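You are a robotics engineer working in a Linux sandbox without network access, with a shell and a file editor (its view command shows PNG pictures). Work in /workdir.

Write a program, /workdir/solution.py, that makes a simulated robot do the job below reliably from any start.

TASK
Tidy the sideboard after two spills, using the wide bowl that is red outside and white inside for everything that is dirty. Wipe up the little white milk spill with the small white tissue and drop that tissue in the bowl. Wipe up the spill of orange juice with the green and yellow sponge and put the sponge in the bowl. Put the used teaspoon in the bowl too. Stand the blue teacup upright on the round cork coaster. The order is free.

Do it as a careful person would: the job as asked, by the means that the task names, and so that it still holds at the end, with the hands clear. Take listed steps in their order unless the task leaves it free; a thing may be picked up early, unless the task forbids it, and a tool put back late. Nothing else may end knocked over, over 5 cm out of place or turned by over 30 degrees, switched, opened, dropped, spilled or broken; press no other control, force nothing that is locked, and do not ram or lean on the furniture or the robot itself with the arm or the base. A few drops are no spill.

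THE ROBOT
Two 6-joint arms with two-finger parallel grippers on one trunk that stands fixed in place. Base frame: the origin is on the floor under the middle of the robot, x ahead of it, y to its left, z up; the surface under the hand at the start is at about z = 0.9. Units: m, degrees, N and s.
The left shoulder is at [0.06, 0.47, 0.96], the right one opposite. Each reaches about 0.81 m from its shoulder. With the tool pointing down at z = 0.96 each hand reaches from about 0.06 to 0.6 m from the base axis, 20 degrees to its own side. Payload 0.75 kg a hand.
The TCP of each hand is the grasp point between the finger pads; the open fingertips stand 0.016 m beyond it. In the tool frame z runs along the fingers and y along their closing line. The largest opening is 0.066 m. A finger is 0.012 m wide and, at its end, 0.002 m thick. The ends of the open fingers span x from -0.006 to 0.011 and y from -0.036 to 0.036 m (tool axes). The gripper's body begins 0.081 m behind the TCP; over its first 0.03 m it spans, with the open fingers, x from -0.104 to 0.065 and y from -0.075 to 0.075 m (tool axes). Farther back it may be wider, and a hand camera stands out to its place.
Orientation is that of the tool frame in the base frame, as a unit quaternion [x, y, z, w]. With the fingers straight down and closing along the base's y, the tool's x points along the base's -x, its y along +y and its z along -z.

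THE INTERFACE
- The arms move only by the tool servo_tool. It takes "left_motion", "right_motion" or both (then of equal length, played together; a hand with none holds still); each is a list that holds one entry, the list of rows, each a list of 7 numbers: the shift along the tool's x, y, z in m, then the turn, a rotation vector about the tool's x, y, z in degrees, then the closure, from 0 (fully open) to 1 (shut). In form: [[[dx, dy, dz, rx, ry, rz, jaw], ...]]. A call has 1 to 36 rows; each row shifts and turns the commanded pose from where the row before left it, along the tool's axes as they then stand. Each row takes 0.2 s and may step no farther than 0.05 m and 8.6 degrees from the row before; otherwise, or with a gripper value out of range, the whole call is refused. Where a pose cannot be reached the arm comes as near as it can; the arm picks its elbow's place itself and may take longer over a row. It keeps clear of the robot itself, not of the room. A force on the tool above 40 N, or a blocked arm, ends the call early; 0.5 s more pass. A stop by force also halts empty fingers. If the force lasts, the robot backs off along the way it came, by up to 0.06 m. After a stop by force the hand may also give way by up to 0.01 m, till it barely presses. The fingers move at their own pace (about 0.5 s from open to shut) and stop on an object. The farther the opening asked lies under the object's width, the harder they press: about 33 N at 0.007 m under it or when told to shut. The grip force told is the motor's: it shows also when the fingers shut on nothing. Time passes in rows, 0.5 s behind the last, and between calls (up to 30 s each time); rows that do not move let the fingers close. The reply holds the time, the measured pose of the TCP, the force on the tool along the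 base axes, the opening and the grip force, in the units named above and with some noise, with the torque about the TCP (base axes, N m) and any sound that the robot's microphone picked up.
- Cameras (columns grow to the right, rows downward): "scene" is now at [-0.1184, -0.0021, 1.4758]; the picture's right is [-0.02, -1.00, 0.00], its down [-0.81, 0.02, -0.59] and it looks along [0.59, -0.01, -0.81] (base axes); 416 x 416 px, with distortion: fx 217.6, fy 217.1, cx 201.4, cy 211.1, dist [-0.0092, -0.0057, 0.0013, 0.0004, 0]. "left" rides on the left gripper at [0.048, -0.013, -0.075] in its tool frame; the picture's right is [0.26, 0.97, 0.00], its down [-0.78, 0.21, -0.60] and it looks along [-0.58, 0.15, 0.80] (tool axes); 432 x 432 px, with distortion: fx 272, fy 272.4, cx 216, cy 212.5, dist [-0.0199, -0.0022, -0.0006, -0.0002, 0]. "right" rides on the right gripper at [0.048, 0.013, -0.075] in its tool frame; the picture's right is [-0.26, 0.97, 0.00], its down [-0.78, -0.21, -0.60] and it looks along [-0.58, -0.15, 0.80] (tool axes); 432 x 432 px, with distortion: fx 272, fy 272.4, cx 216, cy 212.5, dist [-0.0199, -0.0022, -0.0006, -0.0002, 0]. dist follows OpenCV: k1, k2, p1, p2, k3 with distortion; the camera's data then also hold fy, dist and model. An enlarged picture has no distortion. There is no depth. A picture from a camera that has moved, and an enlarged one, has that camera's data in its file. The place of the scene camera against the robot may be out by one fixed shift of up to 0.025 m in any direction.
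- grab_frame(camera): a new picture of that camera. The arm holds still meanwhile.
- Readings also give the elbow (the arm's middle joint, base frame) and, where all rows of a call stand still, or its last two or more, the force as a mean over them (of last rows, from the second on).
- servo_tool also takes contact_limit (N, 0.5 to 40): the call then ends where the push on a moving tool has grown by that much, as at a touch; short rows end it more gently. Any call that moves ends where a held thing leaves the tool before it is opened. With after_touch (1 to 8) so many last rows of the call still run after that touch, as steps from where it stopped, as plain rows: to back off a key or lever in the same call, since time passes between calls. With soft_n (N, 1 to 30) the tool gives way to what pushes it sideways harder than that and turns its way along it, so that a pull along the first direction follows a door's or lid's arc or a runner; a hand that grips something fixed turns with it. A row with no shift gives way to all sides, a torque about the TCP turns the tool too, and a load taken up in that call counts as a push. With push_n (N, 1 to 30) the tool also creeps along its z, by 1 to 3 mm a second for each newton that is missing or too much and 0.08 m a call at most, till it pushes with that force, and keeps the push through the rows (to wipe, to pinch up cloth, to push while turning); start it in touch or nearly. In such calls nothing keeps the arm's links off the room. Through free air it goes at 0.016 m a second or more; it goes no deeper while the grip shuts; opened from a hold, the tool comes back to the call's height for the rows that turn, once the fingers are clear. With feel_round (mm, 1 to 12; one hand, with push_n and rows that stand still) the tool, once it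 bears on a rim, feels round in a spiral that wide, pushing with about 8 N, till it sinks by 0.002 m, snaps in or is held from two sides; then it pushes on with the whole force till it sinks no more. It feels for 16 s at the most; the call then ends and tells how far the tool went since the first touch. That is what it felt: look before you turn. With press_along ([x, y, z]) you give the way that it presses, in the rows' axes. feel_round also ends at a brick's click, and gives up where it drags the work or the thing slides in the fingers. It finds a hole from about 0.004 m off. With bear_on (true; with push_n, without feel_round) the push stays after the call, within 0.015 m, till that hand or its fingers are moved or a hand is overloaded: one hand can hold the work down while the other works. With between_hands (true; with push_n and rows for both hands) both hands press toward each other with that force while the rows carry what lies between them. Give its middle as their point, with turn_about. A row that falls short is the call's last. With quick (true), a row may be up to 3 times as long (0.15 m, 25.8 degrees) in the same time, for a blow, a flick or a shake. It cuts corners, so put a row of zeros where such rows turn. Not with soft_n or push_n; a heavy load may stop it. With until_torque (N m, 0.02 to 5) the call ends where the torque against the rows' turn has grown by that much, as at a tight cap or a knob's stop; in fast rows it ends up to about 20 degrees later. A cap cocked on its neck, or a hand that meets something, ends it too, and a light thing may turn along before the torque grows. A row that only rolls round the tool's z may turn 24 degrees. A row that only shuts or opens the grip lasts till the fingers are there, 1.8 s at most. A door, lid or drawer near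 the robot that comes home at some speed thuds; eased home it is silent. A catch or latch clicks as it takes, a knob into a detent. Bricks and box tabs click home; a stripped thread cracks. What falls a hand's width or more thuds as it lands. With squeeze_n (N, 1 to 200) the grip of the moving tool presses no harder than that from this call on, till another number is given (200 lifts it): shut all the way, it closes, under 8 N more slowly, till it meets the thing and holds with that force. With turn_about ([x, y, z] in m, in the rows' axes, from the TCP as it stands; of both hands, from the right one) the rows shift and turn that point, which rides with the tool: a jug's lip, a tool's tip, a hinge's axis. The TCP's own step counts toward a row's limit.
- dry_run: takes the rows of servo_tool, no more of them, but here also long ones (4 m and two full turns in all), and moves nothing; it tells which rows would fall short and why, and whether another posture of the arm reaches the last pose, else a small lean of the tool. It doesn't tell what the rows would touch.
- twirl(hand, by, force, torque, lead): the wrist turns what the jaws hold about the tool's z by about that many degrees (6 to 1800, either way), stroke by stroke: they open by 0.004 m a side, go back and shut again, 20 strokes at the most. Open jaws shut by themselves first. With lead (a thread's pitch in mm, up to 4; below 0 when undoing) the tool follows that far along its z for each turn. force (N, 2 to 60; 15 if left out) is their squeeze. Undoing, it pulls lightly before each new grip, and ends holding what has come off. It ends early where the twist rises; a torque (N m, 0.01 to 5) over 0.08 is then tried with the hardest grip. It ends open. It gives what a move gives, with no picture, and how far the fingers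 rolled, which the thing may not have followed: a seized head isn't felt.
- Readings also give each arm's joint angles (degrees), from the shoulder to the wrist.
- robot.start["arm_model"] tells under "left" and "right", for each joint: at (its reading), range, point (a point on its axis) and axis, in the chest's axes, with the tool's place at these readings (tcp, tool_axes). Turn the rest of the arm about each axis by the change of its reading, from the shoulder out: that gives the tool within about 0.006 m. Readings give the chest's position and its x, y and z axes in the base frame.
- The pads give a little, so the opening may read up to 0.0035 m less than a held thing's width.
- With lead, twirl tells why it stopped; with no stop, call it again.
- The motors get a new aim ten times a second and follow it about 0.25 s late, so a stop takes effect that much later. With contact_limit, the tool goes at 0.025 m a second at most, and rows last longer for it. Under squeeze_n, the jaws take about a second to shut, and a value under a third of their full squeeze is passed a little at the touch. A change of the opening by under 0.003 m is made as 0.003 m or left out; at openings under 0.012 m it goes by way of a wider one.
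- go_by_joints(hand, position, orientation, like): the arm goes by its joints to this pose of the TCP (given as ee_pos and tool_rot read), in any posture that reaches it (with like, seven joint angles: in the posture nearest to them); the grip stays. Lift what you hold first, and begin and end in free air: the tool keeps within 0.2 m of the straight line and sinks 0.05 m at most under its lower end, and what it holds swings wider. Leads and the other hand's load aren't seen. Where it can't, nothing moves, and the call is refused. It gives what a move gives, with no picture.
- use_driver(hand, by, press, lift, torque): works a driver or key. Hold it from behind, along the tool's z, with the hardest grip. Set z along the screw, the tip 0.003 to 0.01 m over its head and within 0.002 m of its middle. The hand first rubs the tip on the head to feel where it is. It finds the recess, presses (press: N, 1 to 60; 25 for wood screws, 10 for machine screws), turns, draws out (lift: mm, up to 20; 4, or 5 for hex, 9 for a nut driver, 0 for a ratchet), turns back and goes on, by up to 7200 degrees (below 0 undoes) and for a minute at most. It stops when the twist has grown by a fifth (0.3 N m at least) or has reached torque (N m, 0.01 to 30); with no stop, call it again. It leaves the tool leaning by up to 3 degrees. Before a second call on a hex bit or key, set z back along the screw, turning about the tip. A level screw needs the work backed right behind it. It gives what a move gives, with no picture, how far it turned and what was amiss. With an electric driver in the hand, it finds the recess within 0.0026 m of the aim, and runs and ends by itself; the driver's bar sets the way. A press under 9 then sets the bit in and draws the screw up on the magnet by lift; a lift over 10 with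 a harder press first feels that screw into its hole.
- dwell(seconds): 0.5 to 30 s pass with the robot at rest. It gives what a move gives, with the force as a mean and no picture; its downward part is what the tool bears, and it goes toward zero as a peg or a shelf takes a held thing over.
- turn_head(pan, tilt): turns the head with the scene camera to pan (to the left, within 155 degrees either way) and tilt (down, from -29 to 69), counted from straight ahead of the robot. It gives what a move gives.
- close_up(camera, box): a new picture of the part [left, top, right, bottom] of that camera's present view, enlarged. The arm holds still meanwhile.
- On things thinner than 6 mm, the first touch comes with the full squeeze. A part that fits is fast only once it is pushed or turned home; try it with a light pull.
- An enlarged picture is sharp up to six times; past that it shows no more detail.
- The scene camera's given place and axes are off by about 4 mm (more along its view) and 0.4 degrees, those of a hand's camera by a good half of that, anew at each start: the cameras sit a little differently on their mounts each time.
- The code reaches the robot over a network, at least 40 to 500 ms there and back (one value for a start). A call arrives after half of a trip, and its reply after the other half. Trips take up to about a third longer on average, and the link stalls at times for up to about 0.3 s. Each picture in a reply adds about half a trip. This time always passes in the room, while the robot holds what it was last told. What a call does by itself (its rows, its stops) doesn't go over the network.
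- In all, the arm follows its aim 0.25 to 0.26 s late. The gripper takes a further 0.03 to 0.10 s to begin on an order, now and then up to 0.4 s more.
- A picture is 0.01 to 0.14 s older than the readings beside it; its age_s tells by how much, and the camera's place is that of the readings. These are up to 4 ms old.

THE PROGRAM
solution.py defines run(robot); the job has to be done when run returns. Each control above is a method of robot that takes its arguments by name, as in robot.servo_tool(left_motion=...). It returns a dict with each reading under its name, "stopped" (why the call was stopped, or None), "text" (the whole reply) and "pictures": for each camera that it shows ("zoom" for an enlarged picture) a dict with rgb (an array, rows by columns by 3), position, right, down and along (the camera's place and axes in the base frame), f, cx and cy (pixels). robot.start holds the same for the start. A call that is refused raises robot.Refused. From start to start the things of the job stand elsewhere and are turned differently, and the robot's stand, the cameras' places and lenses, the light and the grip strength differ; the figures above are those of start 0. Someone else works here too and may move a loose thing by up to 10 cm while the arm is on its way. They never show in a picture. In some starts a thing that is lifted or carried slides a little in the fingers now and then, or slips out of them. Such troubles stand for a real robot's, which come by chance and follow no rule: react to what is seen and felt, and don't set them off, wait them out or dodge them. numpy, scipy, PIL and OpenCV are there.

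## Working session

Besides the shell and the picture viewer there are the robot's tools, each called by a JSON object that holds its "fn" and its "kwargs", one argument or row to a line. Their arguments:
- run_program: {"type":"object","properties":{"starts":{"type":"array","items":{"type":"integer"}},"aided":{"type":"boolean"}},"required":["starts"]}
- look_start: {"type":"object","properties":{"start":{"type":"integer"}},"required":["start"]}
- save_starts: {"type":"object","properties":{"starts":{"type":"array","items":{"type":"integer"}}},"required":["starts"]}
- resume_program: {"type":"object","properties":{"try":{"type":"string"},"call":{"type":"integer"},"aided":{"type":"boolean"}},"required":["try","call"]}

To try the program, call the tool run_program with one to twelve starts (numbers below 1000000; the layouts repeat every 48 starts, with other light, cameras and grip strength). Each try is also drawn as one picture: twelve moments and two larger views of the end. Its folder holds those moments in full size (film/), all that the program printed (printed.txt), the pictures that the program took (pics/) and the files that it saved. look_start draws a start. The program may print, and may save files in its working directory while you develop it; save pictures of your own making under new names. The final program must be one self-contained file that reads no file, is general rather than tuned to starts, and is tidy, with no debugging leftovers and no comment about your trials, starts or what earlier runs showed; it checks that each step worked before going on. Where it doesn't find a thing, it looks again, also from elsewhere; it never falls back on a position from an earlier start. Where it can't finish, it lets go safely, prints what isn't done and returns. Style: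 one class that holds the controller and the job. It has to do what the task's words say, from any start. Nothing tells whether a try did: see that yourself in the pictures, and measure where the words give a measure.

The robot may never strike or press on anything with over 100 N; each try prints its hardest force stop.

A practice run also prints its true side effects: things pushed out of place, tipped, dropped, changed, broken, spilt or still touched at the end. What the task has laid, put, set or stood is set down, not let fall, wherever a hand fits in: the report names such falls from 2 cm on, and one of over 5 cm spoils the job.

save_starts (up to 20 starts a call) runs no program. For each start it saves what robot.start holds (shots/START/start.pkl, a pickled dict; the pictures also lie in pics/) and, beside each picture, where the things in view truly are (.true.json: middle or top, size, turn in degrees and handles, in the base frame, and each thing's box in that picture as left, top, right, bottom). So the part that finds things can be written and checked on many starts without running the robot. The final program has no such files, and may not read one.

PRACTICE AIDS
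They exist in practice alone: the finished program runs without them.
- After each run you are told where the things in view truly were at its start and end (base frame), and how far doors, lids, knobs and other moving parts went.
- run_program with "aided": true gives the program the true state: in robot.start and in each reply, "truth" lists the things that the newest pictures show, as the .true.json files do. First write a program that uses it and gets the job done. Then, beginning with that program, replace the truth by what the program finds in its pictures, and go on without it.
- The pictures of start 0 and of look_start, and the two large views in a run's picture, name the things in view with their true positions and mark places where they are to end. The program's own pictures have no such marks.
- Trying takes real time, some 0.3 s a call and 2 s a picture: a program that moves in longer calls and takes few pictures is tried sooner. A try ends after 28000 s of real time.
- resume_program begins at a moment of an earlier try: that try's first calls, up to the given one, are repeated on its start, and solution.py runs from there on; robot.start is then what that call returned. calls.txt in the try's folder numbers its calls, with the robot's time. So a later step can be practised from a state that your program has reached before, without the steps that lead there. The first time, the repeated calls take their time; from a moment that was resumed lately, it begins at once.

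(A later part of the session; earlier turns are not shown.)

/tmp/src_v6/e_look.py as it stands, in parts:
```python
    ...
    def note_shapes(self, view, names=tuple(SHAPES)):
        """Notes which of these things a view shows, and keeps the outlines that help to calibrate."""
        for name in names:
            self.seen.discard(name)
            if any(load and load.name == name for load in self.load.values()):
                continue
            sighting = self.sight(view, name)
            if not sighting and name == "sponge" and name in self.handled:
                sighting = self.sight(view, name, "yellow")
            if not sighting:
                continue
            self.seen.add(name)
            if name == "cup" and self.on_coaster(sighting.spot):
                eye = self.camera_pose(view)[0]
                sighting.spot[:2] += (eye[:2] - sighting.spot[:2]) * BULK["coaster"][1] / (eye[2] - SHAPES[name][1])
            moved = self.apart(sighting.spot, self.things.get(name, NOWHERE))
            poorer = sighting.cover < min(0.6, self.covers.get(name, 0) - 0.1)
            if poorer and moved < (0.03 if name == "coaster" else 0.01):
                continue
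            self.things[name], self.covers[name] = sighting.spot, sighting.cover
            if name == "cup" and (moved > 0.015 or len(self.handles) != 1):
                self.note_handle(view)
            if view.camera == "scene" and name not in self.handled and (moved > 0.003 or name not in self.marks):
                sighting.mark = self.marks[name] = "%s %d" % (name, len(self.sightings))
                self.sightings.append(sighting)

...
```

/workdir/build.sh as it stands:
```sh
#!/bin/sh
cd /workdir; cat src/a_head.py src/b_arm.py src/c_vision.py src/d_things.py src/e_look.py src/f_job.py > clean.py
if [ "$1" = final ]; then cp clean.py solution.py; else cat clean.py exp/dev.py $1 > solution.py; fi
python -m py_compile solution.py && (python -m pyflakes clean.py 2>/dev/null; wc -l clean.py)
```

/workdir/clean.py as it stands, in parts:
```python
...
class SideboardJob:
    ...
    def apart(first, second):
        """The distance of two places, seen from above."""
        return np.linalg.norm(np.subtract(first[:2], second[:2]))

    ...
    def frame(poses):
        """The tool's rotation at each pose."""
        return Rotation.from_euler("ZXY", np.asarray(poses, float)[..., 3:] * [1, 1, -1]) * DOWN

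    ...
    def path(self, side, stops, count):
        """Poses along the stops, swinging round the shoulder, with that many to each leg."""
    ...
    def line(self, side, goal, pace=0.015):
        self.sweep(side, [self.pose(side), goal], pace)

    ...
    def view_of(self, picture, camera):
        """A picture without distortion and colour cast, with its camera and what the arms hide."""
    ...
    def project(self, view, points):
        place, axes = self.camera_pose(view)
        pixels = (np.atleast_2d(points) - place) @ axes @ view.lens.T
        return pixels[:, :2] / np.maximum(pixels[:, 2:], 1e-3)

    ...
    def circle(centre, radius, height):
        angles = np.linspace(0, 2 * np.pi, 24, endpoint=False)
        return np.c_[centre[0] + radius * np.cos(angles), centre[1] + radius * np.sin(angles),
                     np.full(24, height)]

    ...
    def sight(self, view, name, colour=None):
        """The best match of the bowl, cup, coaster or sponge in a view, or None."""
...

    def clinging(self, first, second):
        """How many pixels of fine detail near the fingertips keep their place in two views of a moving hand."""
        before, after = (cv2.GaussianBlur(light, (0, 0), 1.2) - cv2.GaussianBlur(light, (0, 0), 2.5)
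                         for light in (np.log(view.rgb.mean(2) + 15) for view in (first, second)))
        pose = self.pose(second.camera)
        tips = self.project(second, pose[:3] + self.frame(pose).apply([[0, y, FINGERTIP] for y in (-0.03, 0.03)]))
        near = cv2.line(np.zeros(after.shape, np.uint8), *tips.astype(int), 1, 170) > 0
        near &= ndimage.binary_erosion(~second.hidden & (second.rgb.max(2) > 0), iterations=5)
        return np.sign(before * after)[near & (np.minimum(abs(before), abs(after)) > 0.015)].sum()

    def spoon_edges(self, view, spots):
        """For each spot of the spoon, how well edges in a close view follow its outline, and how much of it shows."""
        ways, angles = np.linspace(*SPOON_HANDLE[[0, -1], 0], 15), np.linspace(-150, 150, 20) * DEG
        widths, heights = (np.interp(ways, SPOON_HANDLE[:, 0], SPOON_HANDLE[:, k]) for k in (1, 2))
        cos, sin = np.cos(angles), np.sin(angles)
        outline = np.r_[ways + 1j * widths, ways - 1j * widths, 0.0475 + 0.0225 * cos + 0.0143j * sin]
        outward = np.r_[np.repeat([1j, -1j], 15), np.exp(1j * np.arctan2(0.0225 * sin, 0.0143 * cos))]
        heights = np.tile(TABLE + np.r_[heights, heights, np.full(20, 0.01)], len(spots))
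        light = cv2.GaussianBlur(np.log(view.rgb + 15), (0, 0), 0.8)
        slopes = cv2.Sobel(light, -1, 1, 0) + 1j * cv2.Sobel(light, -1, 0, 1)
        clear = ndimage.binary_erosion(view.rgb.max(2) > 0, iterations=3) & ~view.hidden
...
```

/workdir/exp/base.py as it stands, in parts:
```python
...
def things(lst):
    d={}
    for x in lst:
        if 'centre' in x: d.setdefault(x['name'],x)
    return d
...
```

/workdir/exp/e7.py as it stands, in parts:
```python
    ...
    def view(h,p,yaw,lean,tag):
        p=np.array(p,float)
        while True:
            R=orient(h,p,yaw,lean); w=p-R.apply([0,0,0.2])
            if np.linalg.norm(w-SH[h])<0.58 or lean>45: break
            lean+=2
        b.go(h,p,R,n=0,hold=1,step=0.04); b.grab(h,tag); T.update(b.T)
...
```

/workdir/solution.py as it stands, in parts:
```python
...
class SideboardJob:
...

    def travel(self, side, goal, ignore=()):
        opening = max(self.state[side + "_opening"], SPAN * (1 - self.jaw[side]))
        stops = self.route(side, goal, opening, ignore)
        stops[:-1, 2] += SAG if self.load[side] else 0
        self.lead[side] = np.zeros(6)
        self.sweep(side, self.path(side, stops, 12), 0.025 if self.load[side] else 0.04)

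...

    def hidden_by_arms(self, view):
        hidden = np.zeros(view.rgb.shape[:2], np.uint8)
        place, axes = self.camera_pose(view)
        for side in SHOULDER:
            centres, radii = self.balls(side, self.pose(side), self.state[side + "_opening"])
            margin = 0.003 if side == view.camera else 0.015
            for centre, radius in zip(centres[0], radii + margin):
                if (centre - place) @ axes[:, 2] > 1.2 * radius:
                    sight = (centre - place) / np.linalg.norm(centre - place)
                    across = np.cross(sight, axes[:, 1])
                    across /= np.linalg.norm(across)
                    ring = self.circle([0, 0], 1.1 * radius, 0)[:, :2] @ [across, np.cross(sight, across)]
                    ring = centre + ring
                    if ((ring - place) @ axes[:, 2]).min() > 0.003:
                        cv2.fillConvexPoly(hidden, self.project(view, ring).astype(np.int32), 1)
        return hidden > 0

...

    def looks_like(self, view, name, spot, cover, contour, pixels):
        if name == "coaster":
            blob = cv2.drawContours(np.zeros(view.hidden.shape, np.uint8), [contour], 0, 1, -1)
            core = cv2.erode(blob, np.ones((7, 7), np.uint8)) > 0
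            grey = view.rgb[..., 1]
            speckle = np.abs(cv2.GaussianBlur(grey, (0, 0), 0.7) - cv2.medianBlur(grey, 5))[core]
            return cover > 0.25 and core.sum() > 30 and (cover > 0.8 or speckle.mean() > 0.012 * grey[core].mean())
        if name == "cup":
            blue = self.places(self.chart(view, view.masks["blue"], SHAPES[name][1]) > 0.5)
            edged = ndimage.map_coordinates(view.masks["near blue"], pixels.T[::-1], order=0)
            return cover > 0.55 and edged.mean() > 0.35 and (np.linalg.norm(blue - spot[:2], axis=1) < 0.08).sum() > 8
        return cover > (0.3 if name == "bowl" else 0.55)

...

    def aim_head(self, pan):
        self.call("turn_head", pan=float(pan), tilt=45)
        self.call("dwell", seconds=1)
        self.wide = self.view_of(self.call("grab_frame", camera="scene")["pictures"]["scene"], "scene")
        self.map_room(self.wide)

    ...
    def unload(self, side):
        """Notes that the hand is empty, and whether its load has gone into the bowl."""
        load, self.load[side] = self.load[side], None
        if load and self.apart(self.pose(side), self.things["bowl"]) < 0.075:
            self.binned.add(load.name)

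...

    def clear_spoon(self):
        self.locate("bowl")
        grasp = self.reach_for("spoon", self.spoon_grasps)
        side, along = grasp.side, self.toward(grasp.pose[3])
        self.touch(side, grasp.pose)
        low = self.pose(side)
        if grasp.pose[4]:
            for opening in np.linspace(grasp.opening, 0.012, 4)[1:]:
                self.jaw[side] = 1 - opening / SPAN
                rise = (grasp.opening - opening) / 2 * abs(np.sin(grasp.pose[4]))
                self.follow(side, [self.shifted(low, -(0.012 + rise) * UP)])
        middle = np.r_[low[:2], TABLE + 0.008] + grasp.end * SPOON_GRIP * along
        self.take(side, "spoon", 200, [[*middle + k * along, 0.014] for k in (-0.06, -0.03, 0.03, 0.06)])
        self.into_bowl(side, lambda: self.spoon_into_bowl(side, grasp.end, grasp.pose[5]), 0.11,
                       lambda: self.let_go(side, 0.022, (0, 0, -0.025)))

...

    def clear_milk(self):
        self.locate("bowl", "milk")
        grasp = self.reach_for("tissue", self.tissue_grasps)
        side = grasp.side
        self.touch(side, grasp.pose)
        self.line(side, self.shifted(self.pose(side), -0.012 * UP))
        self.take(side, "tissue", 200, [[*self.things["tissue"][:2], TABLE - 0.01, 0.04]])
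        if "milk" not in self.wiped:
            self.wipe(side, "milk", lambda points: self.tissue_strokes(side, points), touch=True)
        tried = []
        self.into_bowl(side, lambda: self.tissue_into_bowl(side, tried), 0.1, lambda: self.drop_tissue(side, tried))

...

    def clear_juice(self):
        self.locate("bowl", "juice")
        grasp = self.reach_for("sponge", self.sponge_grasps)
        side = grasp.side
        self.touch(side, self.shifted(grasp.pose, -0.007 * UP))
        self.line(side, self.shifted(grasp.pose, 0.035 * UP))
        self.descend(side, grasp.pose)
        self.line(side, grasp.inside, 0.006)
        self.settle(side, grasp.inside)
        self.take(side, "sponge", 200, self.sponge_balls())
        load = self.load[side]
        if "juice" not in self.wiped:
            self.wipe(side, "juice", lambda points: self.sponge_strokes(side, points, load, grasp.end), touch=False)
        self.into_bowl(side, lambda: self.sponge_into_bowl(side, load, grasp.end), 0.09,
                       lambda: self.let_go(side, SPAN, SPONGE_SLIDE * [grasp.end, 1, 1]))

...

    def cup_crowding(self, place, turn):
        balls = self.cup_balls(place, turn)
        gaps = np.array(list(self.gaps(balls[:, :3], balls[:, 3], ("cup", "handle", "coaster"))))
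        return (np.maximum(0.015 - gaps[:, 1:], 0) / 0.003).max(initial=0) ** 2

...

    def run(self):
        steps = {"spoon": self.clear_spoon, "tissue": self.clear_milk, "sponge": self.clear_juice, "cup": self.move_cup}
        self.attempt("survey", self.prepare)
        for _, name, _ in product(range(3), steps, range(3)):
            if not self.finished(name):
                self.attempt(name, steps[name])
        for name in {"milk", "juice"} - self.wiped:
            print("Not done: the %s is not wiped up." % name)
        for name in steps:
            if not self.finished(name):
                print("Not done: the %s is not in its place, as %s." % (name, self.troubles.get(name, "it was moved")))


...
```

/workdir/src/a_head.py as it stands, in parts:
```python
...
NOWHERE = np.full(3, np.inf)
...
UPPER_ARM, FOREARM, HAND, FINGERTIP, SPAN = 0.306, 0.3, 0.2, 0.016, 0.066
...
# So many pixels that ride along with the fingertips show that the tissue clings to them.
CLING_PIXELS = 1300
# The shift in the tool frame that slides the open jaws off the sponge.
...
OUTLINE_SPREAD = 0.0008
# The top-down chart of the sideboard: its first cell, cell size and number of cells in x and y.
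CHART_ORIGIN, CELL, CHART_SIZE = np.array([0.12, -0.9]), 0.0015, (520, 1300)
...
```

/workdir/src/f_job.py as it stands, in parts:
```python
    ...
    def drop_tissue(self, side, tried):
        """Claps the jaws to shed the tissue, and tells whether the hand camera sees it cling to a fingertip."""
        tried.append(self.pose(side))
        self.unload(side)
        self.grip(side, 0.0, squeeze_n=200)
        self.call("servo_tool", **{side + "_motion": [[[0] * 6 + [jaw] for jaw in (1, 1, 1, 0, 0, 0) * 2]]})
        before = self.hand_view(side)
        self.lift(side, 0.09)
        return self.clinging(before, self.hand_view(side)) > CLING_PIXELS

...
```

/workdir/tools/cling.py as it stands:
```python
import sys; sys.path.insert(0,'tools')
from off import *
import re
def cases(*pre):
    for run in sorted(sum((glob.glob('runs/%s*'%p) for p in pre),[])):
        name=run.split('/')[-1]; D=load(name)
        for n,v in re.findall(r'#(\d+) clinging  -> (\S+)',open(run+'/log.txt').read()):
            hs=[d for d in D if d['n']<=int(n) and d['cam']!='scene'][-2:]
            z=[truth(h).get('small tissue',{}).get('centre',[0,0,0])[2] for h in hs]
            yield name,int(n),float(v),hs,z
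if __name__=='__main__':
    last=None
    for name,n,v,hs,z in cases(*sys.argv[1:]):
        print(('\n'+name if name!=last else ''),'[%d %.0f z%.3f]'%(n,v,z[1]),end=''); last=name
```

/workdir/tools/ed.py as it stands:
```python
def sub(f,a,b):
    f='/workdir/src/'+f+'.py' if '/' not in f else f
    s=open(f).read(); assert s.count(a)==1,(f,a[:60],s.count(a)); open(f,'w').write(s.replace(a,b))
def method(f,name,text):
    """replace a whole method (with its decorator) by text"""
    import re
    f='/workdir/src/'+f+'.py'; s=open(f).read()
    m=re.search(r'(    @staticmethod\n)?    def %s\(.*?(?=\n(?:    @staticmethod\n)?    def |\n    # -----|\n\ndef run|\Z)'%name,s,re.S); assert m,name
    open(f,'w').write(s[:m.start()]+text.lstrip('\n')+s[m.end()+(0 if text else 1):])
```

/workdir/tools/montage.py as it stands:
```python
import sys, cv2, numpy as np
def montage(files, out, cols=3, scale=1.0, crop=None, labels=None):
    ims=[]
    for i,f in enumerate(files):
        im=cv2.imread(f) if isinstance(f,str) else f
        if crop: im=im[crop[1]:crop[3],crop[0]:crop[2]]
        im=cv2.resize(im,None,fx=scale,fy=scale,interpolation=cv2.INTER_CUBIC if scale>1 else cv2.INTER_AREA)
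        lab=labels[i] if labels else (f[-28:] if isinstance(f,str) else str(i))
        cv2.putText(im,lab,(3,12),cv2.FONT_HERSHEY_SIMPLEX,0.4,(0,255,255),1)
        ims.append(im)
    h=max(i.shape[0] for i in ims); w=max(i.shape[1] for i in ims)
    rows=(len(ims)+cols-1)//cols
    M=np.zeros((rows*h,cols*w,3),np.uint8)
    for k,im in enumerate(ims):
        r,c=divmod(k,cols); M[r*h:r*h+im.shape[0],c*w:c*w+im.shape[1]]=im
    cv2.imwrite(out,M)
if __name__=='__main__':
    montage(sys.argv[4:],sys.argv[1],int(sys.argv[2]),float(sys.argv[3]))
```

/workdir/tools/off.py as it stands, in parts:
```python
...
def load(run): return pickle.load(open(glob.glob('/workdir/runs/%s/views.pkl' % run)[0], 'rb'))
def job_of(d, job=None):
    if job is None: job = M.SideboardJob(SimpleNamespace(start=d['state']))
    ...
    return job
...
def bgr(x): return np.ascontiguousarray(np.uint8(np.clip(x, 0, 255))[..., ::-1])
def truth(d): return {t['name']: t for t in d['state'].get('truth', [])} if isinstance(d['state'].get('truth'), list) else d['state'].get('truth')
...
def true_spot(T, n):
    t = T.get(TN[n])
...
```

```bash
cd /workdir && sed -n 33,80p runs/037_start149/log.txt | cut -c1-230
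```

```text
  77.8 #67 overview  -> spoon[ 0.478  0.176 -1.885] tissue[ 0.413 -0.279] milk[ 0.514 -0.247]12 juice[0.337 0.174]21
  85.3 #68 travel left [0.449 0.210 1.028 h72 r0 l10] ->  @[0.445 0.210 1.026 h72 r0 l10] g0.0660 F[-17.  12.  -8.]
  85.3 #71 survey  -> bowl[ 0.309 -0.102] coaster[ 0.571 -0.053] cup[ 0.285 -0.302] sponge[0.292 0.05  0.266] H[-100.] 
  87.6 #73 compare left -> scene [  0.4   0.6  -0.3 -15.8  -5.6   4.3] arm [-0.5  0.3  0.3  3.2  1.4 -0.7] n37
  91.1 #74 travel left [0.482 0.187 0.968 h72 r0 l10] (spoon) ->  @[0.479 0.189 0.965 h72 r1 l11] g0.0420 F[-19.  14.  -5.]
  92.2 #76 in_place  -> True spoon
  92.2 #76 reach_for spoon  -> {side=left end=-1 opening=0.042 pose=[0.482 0.187 0.918 h72 r0 l10] costs=(0.485, 6.550)} cpu4.4
  94.8 #78 line left [0.482 0.187 0.937 h72 r0 l10] 0.010 ->  @[0.485 0.185 0.937 h72 r-1 l10] g0.0420 F[-0.  0.  4.]
 101.9 #86 descend left [0.482 0.187 0.918 h72 r0 l10] ->  @[0.482 0.188 0.913 h72 r0 l10] g0.0418 F[-17.  12.  -0.]
 101.9 #86 touch left [0.482 0.187 0.918 h72 r0 l10] ->  @[0.482 0.188 0.919 h72 r0 l10] g0.0418 F[-17.  12.  -0.] level 0.0052
 106.8 #89 lift left 0.050 ->  @[0.480 0.189 0.959 h72 r2 l11] g0.0054 F[-10.   6.  -7.]
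 106.8 #89 take left spoon 200 ((0.459, 0.119, 0.908, 0.014), (0.469, 0.148, 0.908, 0.014), (0.487, 0.205, 0.908, 0.014), (0.496, 0.234, 0.908, 0.014)) ->  @[0.480 0.189 0.959 h72 r2 l11] g0.0054 F[-10.   6.  -7.]
 116.0 #91 travel left [0.294 -0.105 1.077 h270 r15 l38] ->  @[0.295 -0.108 1.070 h-90 r15 l37] g0.0054 F[ 4. -7.  7.]
 116.0 #94 survey  -> bowl[ 0.309 -0.102] cup[ 0.285 -0.302] sponge[0.292 0.05  0.265] H[-100.] 
 118.7 #95 line left [0.309 -0.142 1.022 h270 r15 l38] ->  @[0.309 -0.140 1.012 h-91 r15 l36] g0.0054 F[-10.  25.  -6.]
 120.2 #96 line left [0.309 -0.142 0.979 h270 r15 l38] 0.010 ->  @[0.310 -0.143 0.975 h-90 r15 l37] g0.0054 F[ 3. -9.  7.]
 126.3 #103 descend left [0.309 -0.142 0.967 h270 r15 l38] ->  @[0.309 -0.140 0.967 h-90 r15 l38] g0.0054 F[-2.  6.  8.]
 126.3 #106 survey  -> bowl[ 0.319 -0.306] coaster[ 0.572 -0.053] cup[ 0.285 -0.302] sponge[0.293 0.051 0.269] H[-100.] 
 130.4 #107 lift left 0.110 ->  @[0.293 -0.105 1.054 h-90 r14 l34] g0.0054 F[ 12. -26.   6.]
 130.4 #107 !! into_bowl: RuntimeError('the bowl is out of reach')
 132.3 #108 lift left 0.040 ->  @[0.278 -0.071 1.073 h-91 r12 l30] g0.0054 F[ 11. -25.   7.]
 141.3 #110 travel left [0.481 0.188 0.969 h72 r0 l10] (coaster) ->  @[0.482 0.186 0.969 h71 r0 l11] g0.0054 F[ 5. -4.  5.]
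 142.8 #111 line left [0.482 0.186 0.936 h71 r0 l11] 0.010 ->  @[0.483 0.185 0.937 h71 r0 l11] g0.0054 F[ 3. -2.  6.]
 149.0 #118 descend left [0.482 0.186 0.919 h71 r0 l11] ->  @[0.481 0.187 0.919 h72 r1 l11] g0.0054 F[-14.  11.   0.]
 153.1 #120 lift left 0.090 ->  @[0.447 0.209 0.995 h71 r4 l12] g0.0404 F[ 20. -14.   3.]
 153.1 #120 let_go left 0.040 ->  @[0.447 0.209 0.995 h71 r4 l12] g0.0404 F[ 20. -14.   3.]
 153.1 #120 recover  -> 
 157.1 #121 travel left [0.170 0.660 1.160 h60 r0 l0] ->  @[0.170 0.657 1.159 h60 r-0 l-0] g0.0404 F[ -4.  -8. -11.]
 157.1 #124 survey  -> bowl[ 0.309 -0.102] coaster[ 0.571 -0.053] cup[ 0.285 -0.302] sponge[0.292 0.05  0.266] H[-100.] 
 157.1 #124 overview  -> spoon[ 0.477  0.177 -1.815] tissue[ 0.413 -0.279] milk[ 0.514 -0.247]12 juice[0.337 0.174]21
 164.7 #125 travel left [0.446 0.211 1.028 h76 r0 l10] ->  @[0.442 0.211 1.022 h76 r1 l10] g0.0660 F[-17.  12.  -7.]
 164.7 #128 survey  -> bowl[ 0.309 -0.102] coaster[ 0.571 -0.053] cup[ 0.285 -0.302] sponge[0.292 0.05  0.266] H[-100.] 
 166.9 #130 compare left -> scene [  0.4   0.6  -0.3 -15.8  -5.7   4.4] arm [-0.5  0.3  0.3  3.2  1.4 -0.7] n39
 170.6 #131 travel left [0.479 0.188 0.968 h76 r0 l10] (spoon) ->  @[0.475 0.188 0.964 h75 r1 l11] g0.0420 F[-19.  14.  -5.]
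 171.7 #133 in_place  -> True spoon
 171.7 #133 reach_for spoon  -> {side=left end=-1 opening=0.042 pose=[0.479 0.188 0.918 h76 r0 l10] costs=(0.428, 6.550)} cpu4.6
 174.3 #135 line left [0.479 0.188 0.937 h76 r0 l10] 0.010 ->  @[0.483 0.188 0.938 h76 r-1 l10] g0.0420 F[ 3. -2.  6.]
 179.6 #141 descend left [0.479 0.188 0.918 h76 r0 l10] ->  @[0.480 0.189 0.919 h76 r-0 l10] g0.0416 F[-6.  4.  3.]
 179.6 #141 touch left [0.479 0.188 0.918 h76 r0 l10] ->  @[0.480 0.189 0.919 h76 r-0 l10] g0.0416 F[-6.  4.  3.] level 0.0050
 184.4 #144 lift left 0.050 ->  @[0.476 0.189 0.956 h76 r2 l11] g0.0052 F[-7.  5. -7.]
 184.4 #144 take left spoon 200 ((0.463, 0.119, 0.908, 0.014), (0.470, 0.148, 0.908, 0.014), (0.484, 0.206, 0.908, 0.014), (0.492, 0.235, 0.908, 0.014)) ->  @[0.476 0.189 0.956 h76 r2 l11] g0.0052 F[-7.  5. -7.]
 193.7 #146 travel left [0.293 -0.105 1.077 h270 r15 l38] ->  @[0.294 -0.105 1.075 h-90 r15 l37] g0.0052 F[ 2. -3.  7.]
 193.7 #149 survey  -> bowl[ 0.308 -0.102] cup[ 0.285 -0.302] sponge[0.292 0.05  0.265] H[-100.] 
 196.5 #150 line left [0.309 -0.142 1.022 h270 r15 l38] ->  @[0.306 -0.141 1.011 h-91 r15 l36] g0.0052 F[-10.  24.  -5.]
 198.6 #152 line left [0.309 -0.142 0.979 h270 r15 l38] 0.010 ->  @[0.309 -0.146 0.970 h-90 r15 l39] g0.0054 F[  6. -12.  10.]
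 206.6 #161 descend left [0.309 -0.142 0.967 h270 r15 l38] ->  @[0.308 -0.137 0.967 h-90 r15 l37] g0.0054 F[-9. 21. -2.]
 206.6 #164 survey  -> coaster[ 0.572 -0.053] cup[ 0.285 -0.302] sponge[0.292 0.05  0.268] H[-100.] 
 212.4 #168 line left [0.304 -0.123 0.984 h-90 r15 l36] 0.008 ->  @[0.304 -0.121 0.962 h-91 r13 l32] g0.0224 F[ 12. -26.   0.]
```

```bash
cd /workdir && cat > /tmp/cl3.py <<'EOF'
import sys; sys.path.insert(0,'/workdir/tools')
from cling import *
from scipy import ndimage
C=pickle.load(open('/tmp/cl.pkl','rb'))
have={(c[0],c[1]) for c in C}
for name,n,v,hs,z in cases('037'):
    if (name,n) in have: continue
    job=job_of(hs[0]); A=view_of(job,hs[0]); job=job_of(hs[1]); B=view_of(job,hs[1])
    pose=job.pose(B.camera); tips=job.project(B,pose[:3]+job.frame(pose).apply([[0,y,M.FINGERTIP] for y in (-.03,.03)]))
    C.append((name,n,v,bool(z[1]>.98),A.rgb,B.rgb,B.hidden,tips))
pickle.dump(C,open('/tmp/cl.pkl','wb'))
rows=[]
for name,n,v,t,A,B,hid,tips in C:
    A=A.astype(np.float32);B=B.astype(np.float32)
    b,a=(cv2.GaussianBlur(l,(0,0),1.2)-cv2.GaussianBlur(l,(0,0),2.5) for l in (np.log(x.mean(2)+15) for x in (A,B)))
    near=cv2.line(np.zeros(a.shape,np.uint8),*np.array(tips).astype(int),1,170)>0
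    near&=ndimage.binary_erosion(~hid&(B.max(2)>0),iterations=5)
    def agree(sh):
        bb=np.roll(b,sh,(0,1)); return np.sign(a*bb)[near&(np.minimum(abs(a),abs(bb))>.015)].sum()
    z=agree((0,0)); out=[z]
    for r in (5,8,12,16,24):
        ring=[agree((int(round(r*np.sin(k))),int(round(r*np.cos(k))))) for k in np.arange(0,2*np.pi,np.pi/12)]
        out.append(z-max(max(ring),0))
    rows.append((t,name,n,out))
for t,name,n,out in sorted(rows,key=lambda r:(-r[0],-r[3][3]))[:16]:
    print(t,name,n,[int(o) for o in out])
F=np.array([r[3] for r in rows if not r[0]]);print(F.max(0),len(F))
EOF
python /tmp/cl3.py
```

```text
True 032_start124 13 [2688, 1644, 2438, 2366, 2444, 2444]
True 032_start124 6 [2611, 1791, 2212, 2239, 2238, 2323]
True 036_start223 173 [1942, 1226, 1385, 1575, 1496, 1290]
True 033_start148 194 [529, 213, 316, 274, 186, 138]
True 033_start148 174 [493, 211, 330, 188, 236, 274]
False 036_start193 192 [913, 137, 282, 116, -580, 313]
False 037_start85 174 [2377, 106, 105, 10, 414, 246]
False 036_start198 194 [181, -188, -265, -19, -511, -1024]
False 036_start193 212 [701, 241, 7, -41, 173, 220]
False 033_start166 233 [150, -165, -138, -43, -280, -61]
False 033_start179 174 [28, 17, -38, -49, -51, -250]
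False 036_start207 176 [81, 5, 3, -50, -220, -68]
False 036_start202 173 [653, 89, 55, -93, -69, 18]
False 033_start162 185 [87, -45, -38, -103, -443, -135]
False 033_start146 174 [-30, -92, -100, -125, -187, -160]
False 033_start144 199 [95, -43, -56, -140, -127, -58]
[2377.  241.  282.  116.  414.  313.] 58
```

```bash
cd /workdir && cat > /tmp/b149.py <<'EOF'
import sys; sys.path.insert(0,'/workdir/tools')
from off import *
D=load('037_start149'); d=[d for d in D if d['n']==106][0]
job=job_of(d); job.front=d['room'][0]; job.back=job.front+.45; v=view_of(job,d)
s=job.sight(v,'bowl'); print(s.spot,s.cover)
im=bgr(v.rgb)
for p in s.pixels: cv2.circle(im,tuple(int(x) for x in p),2,(0,0,255),-1)
im[v.hidden]=(im[v.hidden]*.7+[0,50,0]).astype(np.uint8)
cv2.imwrite('/tmp/b149.png',im); print(im.shape)
EOF
python /tmp/b149.py
cat > /tmp/bowlerr.py <<'EOF'
import sys; sys.path.insert(0,'/workdir/tools')
from off import *
import re
# every noted place of a shape against the truth
for run in sorted(sum((glob.glob('/workdir/runs/%s*'%p) for p in sys.argv[1:]),[])):
    name=run.split('/')[-1]; D=load(name)
    for d,e in zip(D,D[1:]):
        T=truth(d)
        if not T or d['n']<64: continue
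        for n in ('bowl','cup','coaster','sponge'):
            t=true_spot(T,n)
            if t is None or n not in e['things'] or n in d['things'] and np.allclose(d['things'][n],e['things'][n]): continue
            if n=='sponge' and 'sponge' in d['binned']: continue
            err=np.linalg.norm(t[:2]-e['things'][n][:2])
            if err>.02: print(name,d['n'],d['cam'],n,'err %.3f'%err,e['things'][n][:2],d['load'])
EOF
python /tmp/bowlerr.py 033 036 037
```

```text
[ 0.319 -0.306  9.   ] 0.3333333333333333
(416, 1248, 3)
037_start149 106 scene bowl err 0.201 [ 0.319 -0.306] {'left': 'spoon', 'right': None}
```

View /tmp/b149.png

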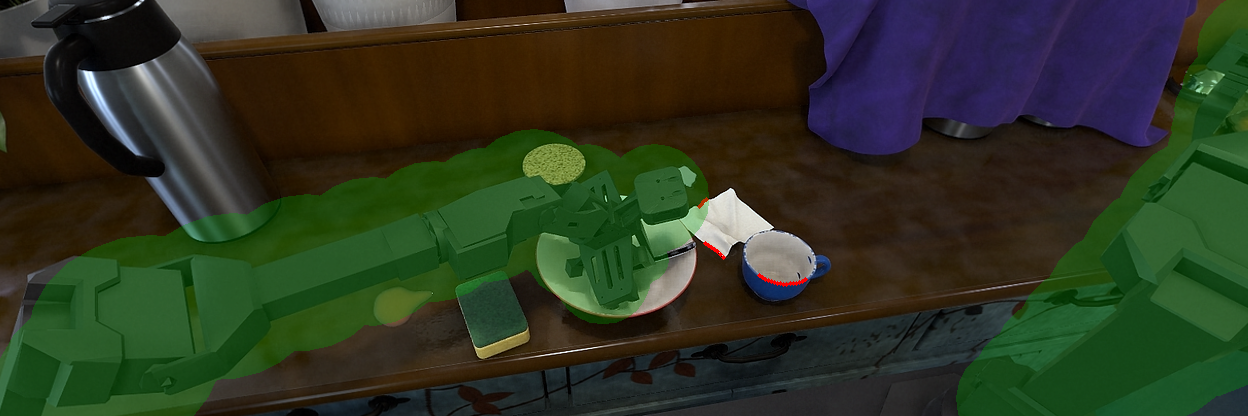

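```bash
cd /workdir && python - <<'EOF'
import sys; sys.path.insert(0,'tools')
from ed import *
method('d_things','clinging','''
    def clinging(self, first, second):
        """How many pixels of fine detail near the fingertips keep their place in two views of a moving hand.

        Straight edges that slide along themselves don't count: they also match when they are shifted.
        """
        before, after = (cv2.GaussianBlur(light, (0, 0), 1.2) - cv2.GaussianBlur(light, (0, 0), 2.5)
                         for light in (np.log(view.rgb.mean(2) + 15) for view in (first, second)))
        pose = self.pose(second.camera)
        tips = self.project(second, pose[:3] + self.frame(pose).apply([[0, y, FINGERTIP] for y in (-0.03, 0.03)]))
        near = cv2.line(np.zeros(after.shape, np.uint8), *tips.astype(int), 1, 170) > 0
        near &= ndimage.binary_erosion(~second.hidden & (second.rgb.max(2) > 0), iterations=5)

        def agreement(shift):
            shifted = np.roll(before, shift, (0, 1))
            return np.sign(shifted * after)[near & (np.minimum(abs(shifted), abs(after)) > 0.015)].sum()

        shifts = np.round(self.circle([0, 0], 12, 0)[:, :2]).astype(int)
        return agreement((0, 0)) - max(0, *map(agreement, shifts))
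''')
sub('a_head','CLING_PIXELS = 1300','CLING_PIXELS = 250')
sub('e_look','''            if not sighting:
                continue
            self.seen.add(name)
''','''            moved = self.apart(sighting.spot, self.things.get(name, NOWHERE)) if sighting else None
            if not sighting or sighting.cover < 0.5 and FARTHEST_MOVE < moved < np.inf:
                continue
            self.seen.add(name)
''')
sub('e_look','''            moved = self.apart(sighting.spot, self.things.get(name, NOWHERE))
            poorer''','''            poorer''')
sub('a_head','''# The top-down chart''','''# A glimpse of a thing is not believed where it is farther than this from its last place.
FARTHEST_MOVE = 0.12
# The top-down chart''')
EOF
./build.sh; grep -n "def note_shapes" -A 30 src/e_look.py; grep -hE "slipped" runs/0{2[5-9],3*}_*/log.txt | sed -E 's/.*RuntimeError//' | sort | uniq -c; ls -d runs/0{2[5-9],3*}_* | wc -l; grep -lE "slipped" runs/0{2[5-9],3*}_*/log.txt
```

```text
1512 clean.py
42:    def note_shapes(self, view, names=tuple(SHAPES)):
43-        """Notes which of these things a view shows, and keeps the outlines that help to calibrate."""
44-        for name in names:
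45-            self.seen.discard(name)
46-            if any(load and load.name == name for load in self.load.values()):
47-                continue
48-            sighting = self.sight(view, name)
49-            if not sighting and name == "sponge" and name in self.handled:
50-                sighting = self.sight(view, name, "yellow")
51-            moved = self.apart(sighting.spot, self.things.get(name, NOWHERE)) if sighting else None
52-            if not sighting or sighting.cover < 0.5 and FARTHEST_MOVE < moved < np.inf:
53-                continue
54-            self.seen.add(name)
55-            if name == "cup" and self.on_coaster(sighting.spot):
56-                eye = self.camera_pose(view)[0]
57-                sighting.spot[:2] += (eye[:2] - sighting.spot[:2]) * BULK["coaster"][1] / (eye[2] - SHAPES[name][1])
58-            poorer = sighting.cover < min(0.6, self.covers.get(name, 0) - 0.1)
59-            if poorer and moved < (0.03 if name == "coaster" else 0.01):
60-                continue
61-            self.things[name], self.covers[name] = sighting.spot, sighting.cover
62-            if name == "cup" and (moved > 0.015 or len(self.handles) != 1):
63-                self.note_handle(view)
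64-            if view.camera == "scene" and name not in self.handled and (moved > 0.003 or name not in self.marks):
65-                sighting.mark = self.marks[name] = "%s %d" % (name, len(self.sightings))
66-                self.sightings.append(sighting)
67-
68-    def on_coaster(self, place, within=0.045):
69-        return self.apart(place, self.things.get("coaster", NOWHERE)) < within
70-
71-    def note_handle(self, view):
72-        """Where the handle doesn't show, it is before or behind the cup."""
      1 ('the cup slipped out of the hand')
70
runs/036_start206/log.txt
```

```bash
cd /workdir && python - <<'EOF'
import sys; sys.path.insert(0,'tools')
from ed import *
sub('f_job','self.apart(self.pose(side), self.things["bowl"]) < 0.075','self.apart(self.pose(side), self.things.get("bowl", NOWHERE)) < 0.075')
EOF
./build.sh final; awk 'length>120{print FILENAME": "FNR": "length}' solution.py; python -m pyflakes solution.py 2>&1 | head; python -m pycodestyle --max-line-length=120 solution.py 2>&1 | head; grep -nE "open\(|pickle|truth|print\(|import " solution.py; grep -hE "slipped" runs/*/log.txt | sed -E 's/.*RuntimeError//' | sort | uniq -c; ls runs | wc -l
python - <<'EOF'
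import ast,re
s=open('/workdir/solution.py').read(); t=ast.parse(s)
cls=[n for n in t.body if isinstance(n,ast.ClassDef)][0]
for f in cls.body:
    if isinstance(f,ast.FunctionDef) and len(re.findall(r'\.%s\b'%f.name,s))==0: print('unused method',f.name)
for n in t.body:
    if isinstance(n,ast.Assign):
        for x in ast.walk(n.targets[0]):
            if isinstance(x,ast.Name) and len(re.findall(r'\b%s\b'%x.id,s))<2: print('unused const',x.id)
print([f.name for f in cls.body if isinstance(f,ast.FunctionDef) and not ast.get_docstring(f)])
print(sorted(((f.end_lineno-f.lineno+1,f.name) for f in cls.body if isinstance(f,ast.FunctionDef)))[-8:])
EOF
```

```text
1512 clean.py
python3.13: No module named pyflakes
python3.13: No module named pycodestyle
9:from contextlib import suppress
10:from copy import copy
11:from itertools import product
12:from types import SimpleNamespace
14:import cv2
15:import numpy as np
16:from scipy import ndimage
17:from scipy.linalg import circulant
18:from scipy.optimize import least_squares
19:from scipy.spatial.transform import Rotation
1505:            print("Not done: the %s is not wiped up." % name)
1508:                print("Not done: the %s is not in its place, as %s." % (name, self.troubles.get(name, "it was moved")))
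      1 ('the cup slipped out of the hand')
      1 ('the spoon slipped out of the hand')
127
unused method __init__
['__init__', 'call', 'toward', 'wrap', 'pose_of', 'shifted', 'reading', 'line', 'travel', 'grip', 'holds', 'rest', 'hidden_by_arms', 'colour_masks', 'project', 'sample', 'places', 'circle', 'looks_like', 'aim_head', 'hand_view', 'on_coaster', 'note_flat', 'check_hold', 'clear_spoon', 'tissue_strokes', 'tissue_grasps', 'clear_milk', 'sponge_balls', 'sponge_into_bowl', 'sponge_grasps', 'clear_juice', 'cup_balls', 'cup_crowding', 'cup_place', 'run']
[(25, 'cup_grasps'), (25, 'note_shapes'), (25, 'route'), (27, 'find_spoon'), (27, 'into_bowl'), (28, 'wipe'), (32, 'follow'), (36, 'calibrate')]
```

```bash
cd /workdir && python - <<'EOF'
import sys; sys.path.insert(0,'tools')
from ed import *
def doc(f,sig,text): sub(f,sig+'\n',sig+'\n        """%s"""\n'%text)
doc('f_job','    def clear_spoon(self):','Takes the spoon by its handle, with the fingertips on the top, and lays it in the bowl.')
doc('f_job','    def clear_milk(self):','Pinches up the tissue, wipes the milk with it and drops it in the bowl.')
doc('f_job','    def clear_juice(self):','Takes the sponge by a corner, wipes the juice with it and lays it in the bowl.')
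doc('f_job','    def cup_crowding(self, place, turn):',"The strain of the cup's handle coming near something at this place, turned by so much.")
doc('f_job','    def run(self):',"Does each part of the job until it is seen to be done, and prints what isn't.")
doc('b_arm','    def travel(self, side, goal, ignore=()):','Goes to the goal by a way that keeps clear of all things but those to ignore.')
doc('c_vision','    def hidden_by_arms(self, view):',"The pixels that the robot's own arms and hands cover.")
doc('c_vision','    def looks_like(self, view, name, spot, cover, contour, pixels):','Whether enough of the outline shows, with the speckle of cork or the blue of the cup where they belong.')
doc('e_look','    def aim_head(self, pan):','Turns the head to that many degrees and maps the room from there.')
EOF
./build.sh final; awk 'length>120{print FILENAME": "FNR": "length}' solution.py; cp -r src /tmp/src_v7; cp solution.py /tmp/solution_v7.py
```

```text
1521 clean.py
```

{"fn": "run_program", "kwargs": {
  "starts": [485,486,502,511]
}}

```text
start 485: the program ran to its end; ended at 429 s after 283 calls; force stops 0; side effects: none; picture: runs/038_start485/film.png
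truly, at the start (base frame, m): small tissue middle [0.409, -0.283, 0.905], its own corners [[0.348, -0.263, 0.9], [0.39, -0.351, 0.9], [0.475, -0.313, 0.906], [0.429, -0.217, 0.9]], 92% lying open; noodle bowl middle [0.313, -0.104, 0.942], turned -1.0 degrees; teaspoon middle [0.484, 0.173, 0.907], turned -111.0 degrees; sponge middle [0.298, 0.049, 0.916]; teacup middle [0.287, -0.317, 0.931], turned -97.0 degrees; coaster top [0.579, -0.056, 0.906], turned 98.0 degrees; water jug lid middle [0.552, 0.42, 1.226], turned to -0.0 degrees (shut 0.0, open 80.0); water jug middle [0.532, 0.424, 1.058], turned -11.0 degrees; coaster middle [0.579, -0.056, 0.903], turned 98.0 degrees
truly, at the end (base frame, m): small tissue middle [0.317, -0.108, 0.924], its own corners [[0.289, -0.091, 0.911], [0.332, -0.119, 0.932], [0.345, -0.11, 0.908], [0.306, -0.078, 0.911]], 24% lying open; noodle bowl middle [0.313, -0.104, 0.942], turned 0.0 degrees; teaspoon middle [0.307, -0.142, 0.952], turned 87.0 degrees; sponge middle [0.312, -0.107, 0.954]; teacup middle [0.577, -0.07, 0.937], turned -84.0 degrees; purple towel middle [0.578, -0.768, 1.111], its own corners [[0.589, -0.506, 0.903], [0.48, -1.081, 0.906], [0.689, -1.122, 1.101], [0.701, -0.46, 1.101]], 24% lying open; spare vacuum jug middle [0.595, -0.78, 1.067], turned 107.0 degrees; water jug lid middle [0.552, 0.42, 1.226], turned to -0.0 degrees (shut 0.0, open 80.0)
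truly, parts that move: water jug lid turns from 0 (shut) to 80 (open) degrees: -0 at the start, -0 to -0 on the way, -0 at the end; jug end drawer slides from 0 (shut) to 268 (open) mm: 0 at the start, 0 to 0 on the way, 0 at the end; centre drawer slides from 0 (shut) to 268 (open) mm: 0 at the start, 0 to 0 on the way, 0 at the end

start 486: the program ran to its end; ended at 546 s after 326 calls; force stops 0; side effects: none; picture: runs/038_start486/film.png
truly, at the start (base frame, m): small tissue middle [0.409, 0.017, 0.905], its own corners [[0.348, 0.037, 0.9], [0.39, -0.051, 0.9], [0.475, -0.013, 0.906], [0.429, 0.083, 0.9]], 92% lying open; noodle bowl middle [0.37, 0.19, 0.942], turned -90.0 degrees; teaspoon middle [0.549, 0.35, 0.907], turned -26.0 degrees; sponge middle [0.339, 0.368, 0.916]; teacup middle [0.334, -0.136, 0.931], turned -165.0 degrees; coaster top [0.571, 0.19, 0.906], turned -96.0 degrees; purple towel middle [0.578, -0.468, 1.111], its own corners [[0.589, -0.206, 0.903], [0.48, -0.781, 0.906], [0.689, -0.822, 1.101], [0.701, -0.16, 1.101]], 24% lying open; spare vacuum jug middle [0.595, -0.48, 1.067], turned 107.0 degrees; spare vacuum jug middle [0.594, -0.655, 1.055], turned 107.0 degrees; coaster middle [0.571, 0.19, 0.903], turned -96.0 degrees; towel end drawer middle [0.404, -0.53, 0.748], slid to 0.0 (shut 0.0, open 0.268)
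truly, at the end (base frame, m): small tissue middle [0.364, 0.151, 0.93], its own corners [[0.352, 0.148, 0.927], [0.371, 0.133, 0.939], [0.401, 0.141, 0.946], [0.356, 0.167, 0.914]], 19% lying open; noodle bowl middle [0.37, 0.19, 0.942], turned -90.0 degrees; teaspoon middle [0.393, 0.209, 0.948], turned -124.0 degrees; sponge middle [0.376, 0.181, 0.96]; teacup middle [0.556, 0.187, 0.937], turned -158.0 degrees; water jug lid middle [0.552, 0.72, 1.226], turned to -0.0 degrees (shut 0.0, open 80.0); water jug middle [0.532, 0.724, 1.058], turned -11.0 degrees
truly, parts that move: towel end drawer slides from 0 (shut) to 268 (open) mm: 0 at the start, 0 to 0 on the way, 0 at the end; water jug lid turns from 0 (shut) to 80 (open) degrees: -0 at the start, -0 to -0 on the way, -0 at the end; jug end drawer slides from 0 (shut) to 268 (open) mm: 0 at the start, 0 to 0 on the way, 0 at the end; centre drawer slides from 0 (shut) to 268 (open) mm: 0 at the start, 0 to 0 on the way, 0 at the end

start 502: the program ran to its end; ended at 397 s after 288 calls; force stops 0; side effects: none; picture: runs/038_start502/film.png
truly, at the start (base frame, m): small tissue middle [0.409, -0.283, 0.905], its own corners [[0.348, -0.263, 0.9], [0.39, -0.351, 0.9], [0.475, -0.313, 0.906], [0.429, -0.217, 0.9]], 92% lying open; noodle bowl middle [0.37, -0.115, 0.942], turned 178.0 degrees; teaspoon middle [0.571, 0.066, 0.907], turned 68.0 degrees; sponge middle [0.319, 0.058, 0.916]; teacup middle [0.277, -0.393, 0.931], turned 113.0 degrees; water jug middle [0.533, 0.423, 1.058], turned -11.0 degrees; coaster middle [0.539, -0.096, 0.903], turned -94.0 degrees; centre drawer middle [0.404, -0.289, 0.748], slid to 0.0 (shut 0.0, open 0.268)
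truly, at the end (base frame, m): small tissue middle [0.376, -0.122, 0.93], its own corners [[0.346, -0.103, 0.908], [0.389, -0.15, 0.919], [0.41, -0.108, 0.922], [0.365, -0.099, 0.93]], 20% lying open; noodle bowl middle [0.369, -0.116, 0.942], turned 176.0 degrees; teaspoon middle [0.383, -0.09, 0.948], turned -103.0 degrees; sponge middle [0.387, -0.096, 0.968]; teacup middle [0.525, -0.085, 0.937], turned 133.0 degrees; purple towel middle [0.577, -0.768, 1.111], its own corners [[0.589, -0.506, 0.903], [0.48, -1.081, 0.906], [0.689, -1.122, 1.101], [0.701, -0.46, 1.101]], 24% lying open
truly, parts that move: centre drawer slides from 0 (shut) to 268 (open) mm: 0 at the start, 0 to 0 on the way, 0 at the end; jug end drawer slides from 0 (shut) to 268 (open) mm: 0 at the start, 0 to 0 on the way, 0 at the end; water jug lid turns from 0 (shut) to 80 (open) degrees: -0 at the start, -0 to -0 on the way, -0 at the end

start 511: the program ran to its end; ended at 378 s after 285 calls; force stops 0; side effects: none; picture: runs/038_start511/film.png
truly, at the start (base frame, m): small tissue middle [0.409, 0.017, 0.905], its own corners [[0.348, 0.037, 0.9], [0.39, -0.051, 0.9], [0.475, -0.013, 0.906], [0.429, 0.083, 0.9]], 92% lying open; noodle bowl middle [0.37, 0.19, 0.942], turned -90.0 degrees; teaspoon middle [0.595, 0.412, 0.907], turned -23.0 degrees; sponge middle [0.325, 0.35, 0.916]; teacup middle [0.274, -0.108, 0.931], turned -176.0 degrees; coaster top [0.609, 0.242, 0.906], turned -171.0 degrees; purple towel middle [0.578, -0.468, 1.111], its own corners [[0.589, -0.206, 0.903], [0.48, -0.781, 0.906], [0.689, -0.822, 1.101], [0.701, -0.16, 1.101]], 24% lying open; spare vacuum jug middle [0.595, -0.48, 1.067], turned 107.0 degrees;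 spare vacuum jug middle [0.595, -0.305, 1.067], turned 107.0 degrees; spare vacuum jug middle [0.594, -0.655, 1.055], turned 107.0 degrees; coaster middle [0.609, 0.242, 0.903], turned -171.0 degrees; towel end drawer middle [0.404, -0.53, 0.748], slid to 0.0 (shut 0.0, open 0.268)
truly, at the end (base frame, m): small tissue middle [0.374, 0.146, 0.934], its own corners [[0.353, 0.145, 0.937], [0.364, 0.132, 0.947], [0.365, 0.143, 0.952], [0.391, 0.157, 0.927]], 15% lying open; noodle bowl middle [0.37, 0.19, 0.942], turned -90.0 degrees; teaspoon middle [0.399, 0.216, 0.952], turned -130.0 degrees; sponge middle [0.373, 0.186, 0.953]; teacup middle [0.6, 0.233, 0.937], turned -120.0 degrees; water jug lid middle [0.552, 0.72, 1.226], turned to -0.0 degrees (shut 0.0, open 80.0); water jug middle [0.532, 0.724, 1.058], turned -11.0 degrees; wooden serving board middle [0.25, -1.02, 0.909], turned -86.0 degrees
truly, parts that move: towel end drawer slides from 0 (shut) to 268 (open) mm: 0 at the start, 0 to 0 on the way, 0 at the end; water jug lid turns from 0 (shut) to 80 (open) degrees: -0 at the start, -0 to -0 on the way, -0 at the end; jug end drawer slides from 0 (shut) to 268 (open) mm: 0 at the start, 0 to 0 on the way, 0 at the end; centre drawer slides from 0 (shut) to 268 (open) mm: 0 at the start, 0 to 0 on the way, 0 at the end
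```

```bash
cd /workdir && ls runs/038_start486 runs/038_start486/film; cat runs/038_*/printed.txt; python -c "
from PIL import Image; import glob
for f in sorted(glob.glob('runs/038_start486/film/*'))[-4:]+['runs/038_start486/film.png']: print(f, Image.open(f).size if f.endswith(('png','jpg')) else '')"; ls runs/038_start486/pics | tail -8
```

```text
runs/038_start486:
calls.txt
film
film.png
pics
printed.txt
solution.py

runs/038_start486/film:
00_0s.png
01_17s.png
02_49s.png
03_81s.png
04_124s.png
05_156s.png
06_184s.png
07_236s.png
08_298s.png
09_372s.png
10_462s.png
11_546s.png
runs/038_start486/film/08_298s.png (640, 400)
runs/038_start486/film/09_372s.png (640, 400)
runs/038_start486/film/10_462s.png (640, 400)
runs/038_start486/film/11_546s.png (640, 400)
runs/038_start486/film.png (1280, 1000)
348_zoom.json
348_zoom.png
363_zoom.json
363_zoom.png
364_zoom.json
364_zoom.png
365_zoom.json
365_zoom.png
```

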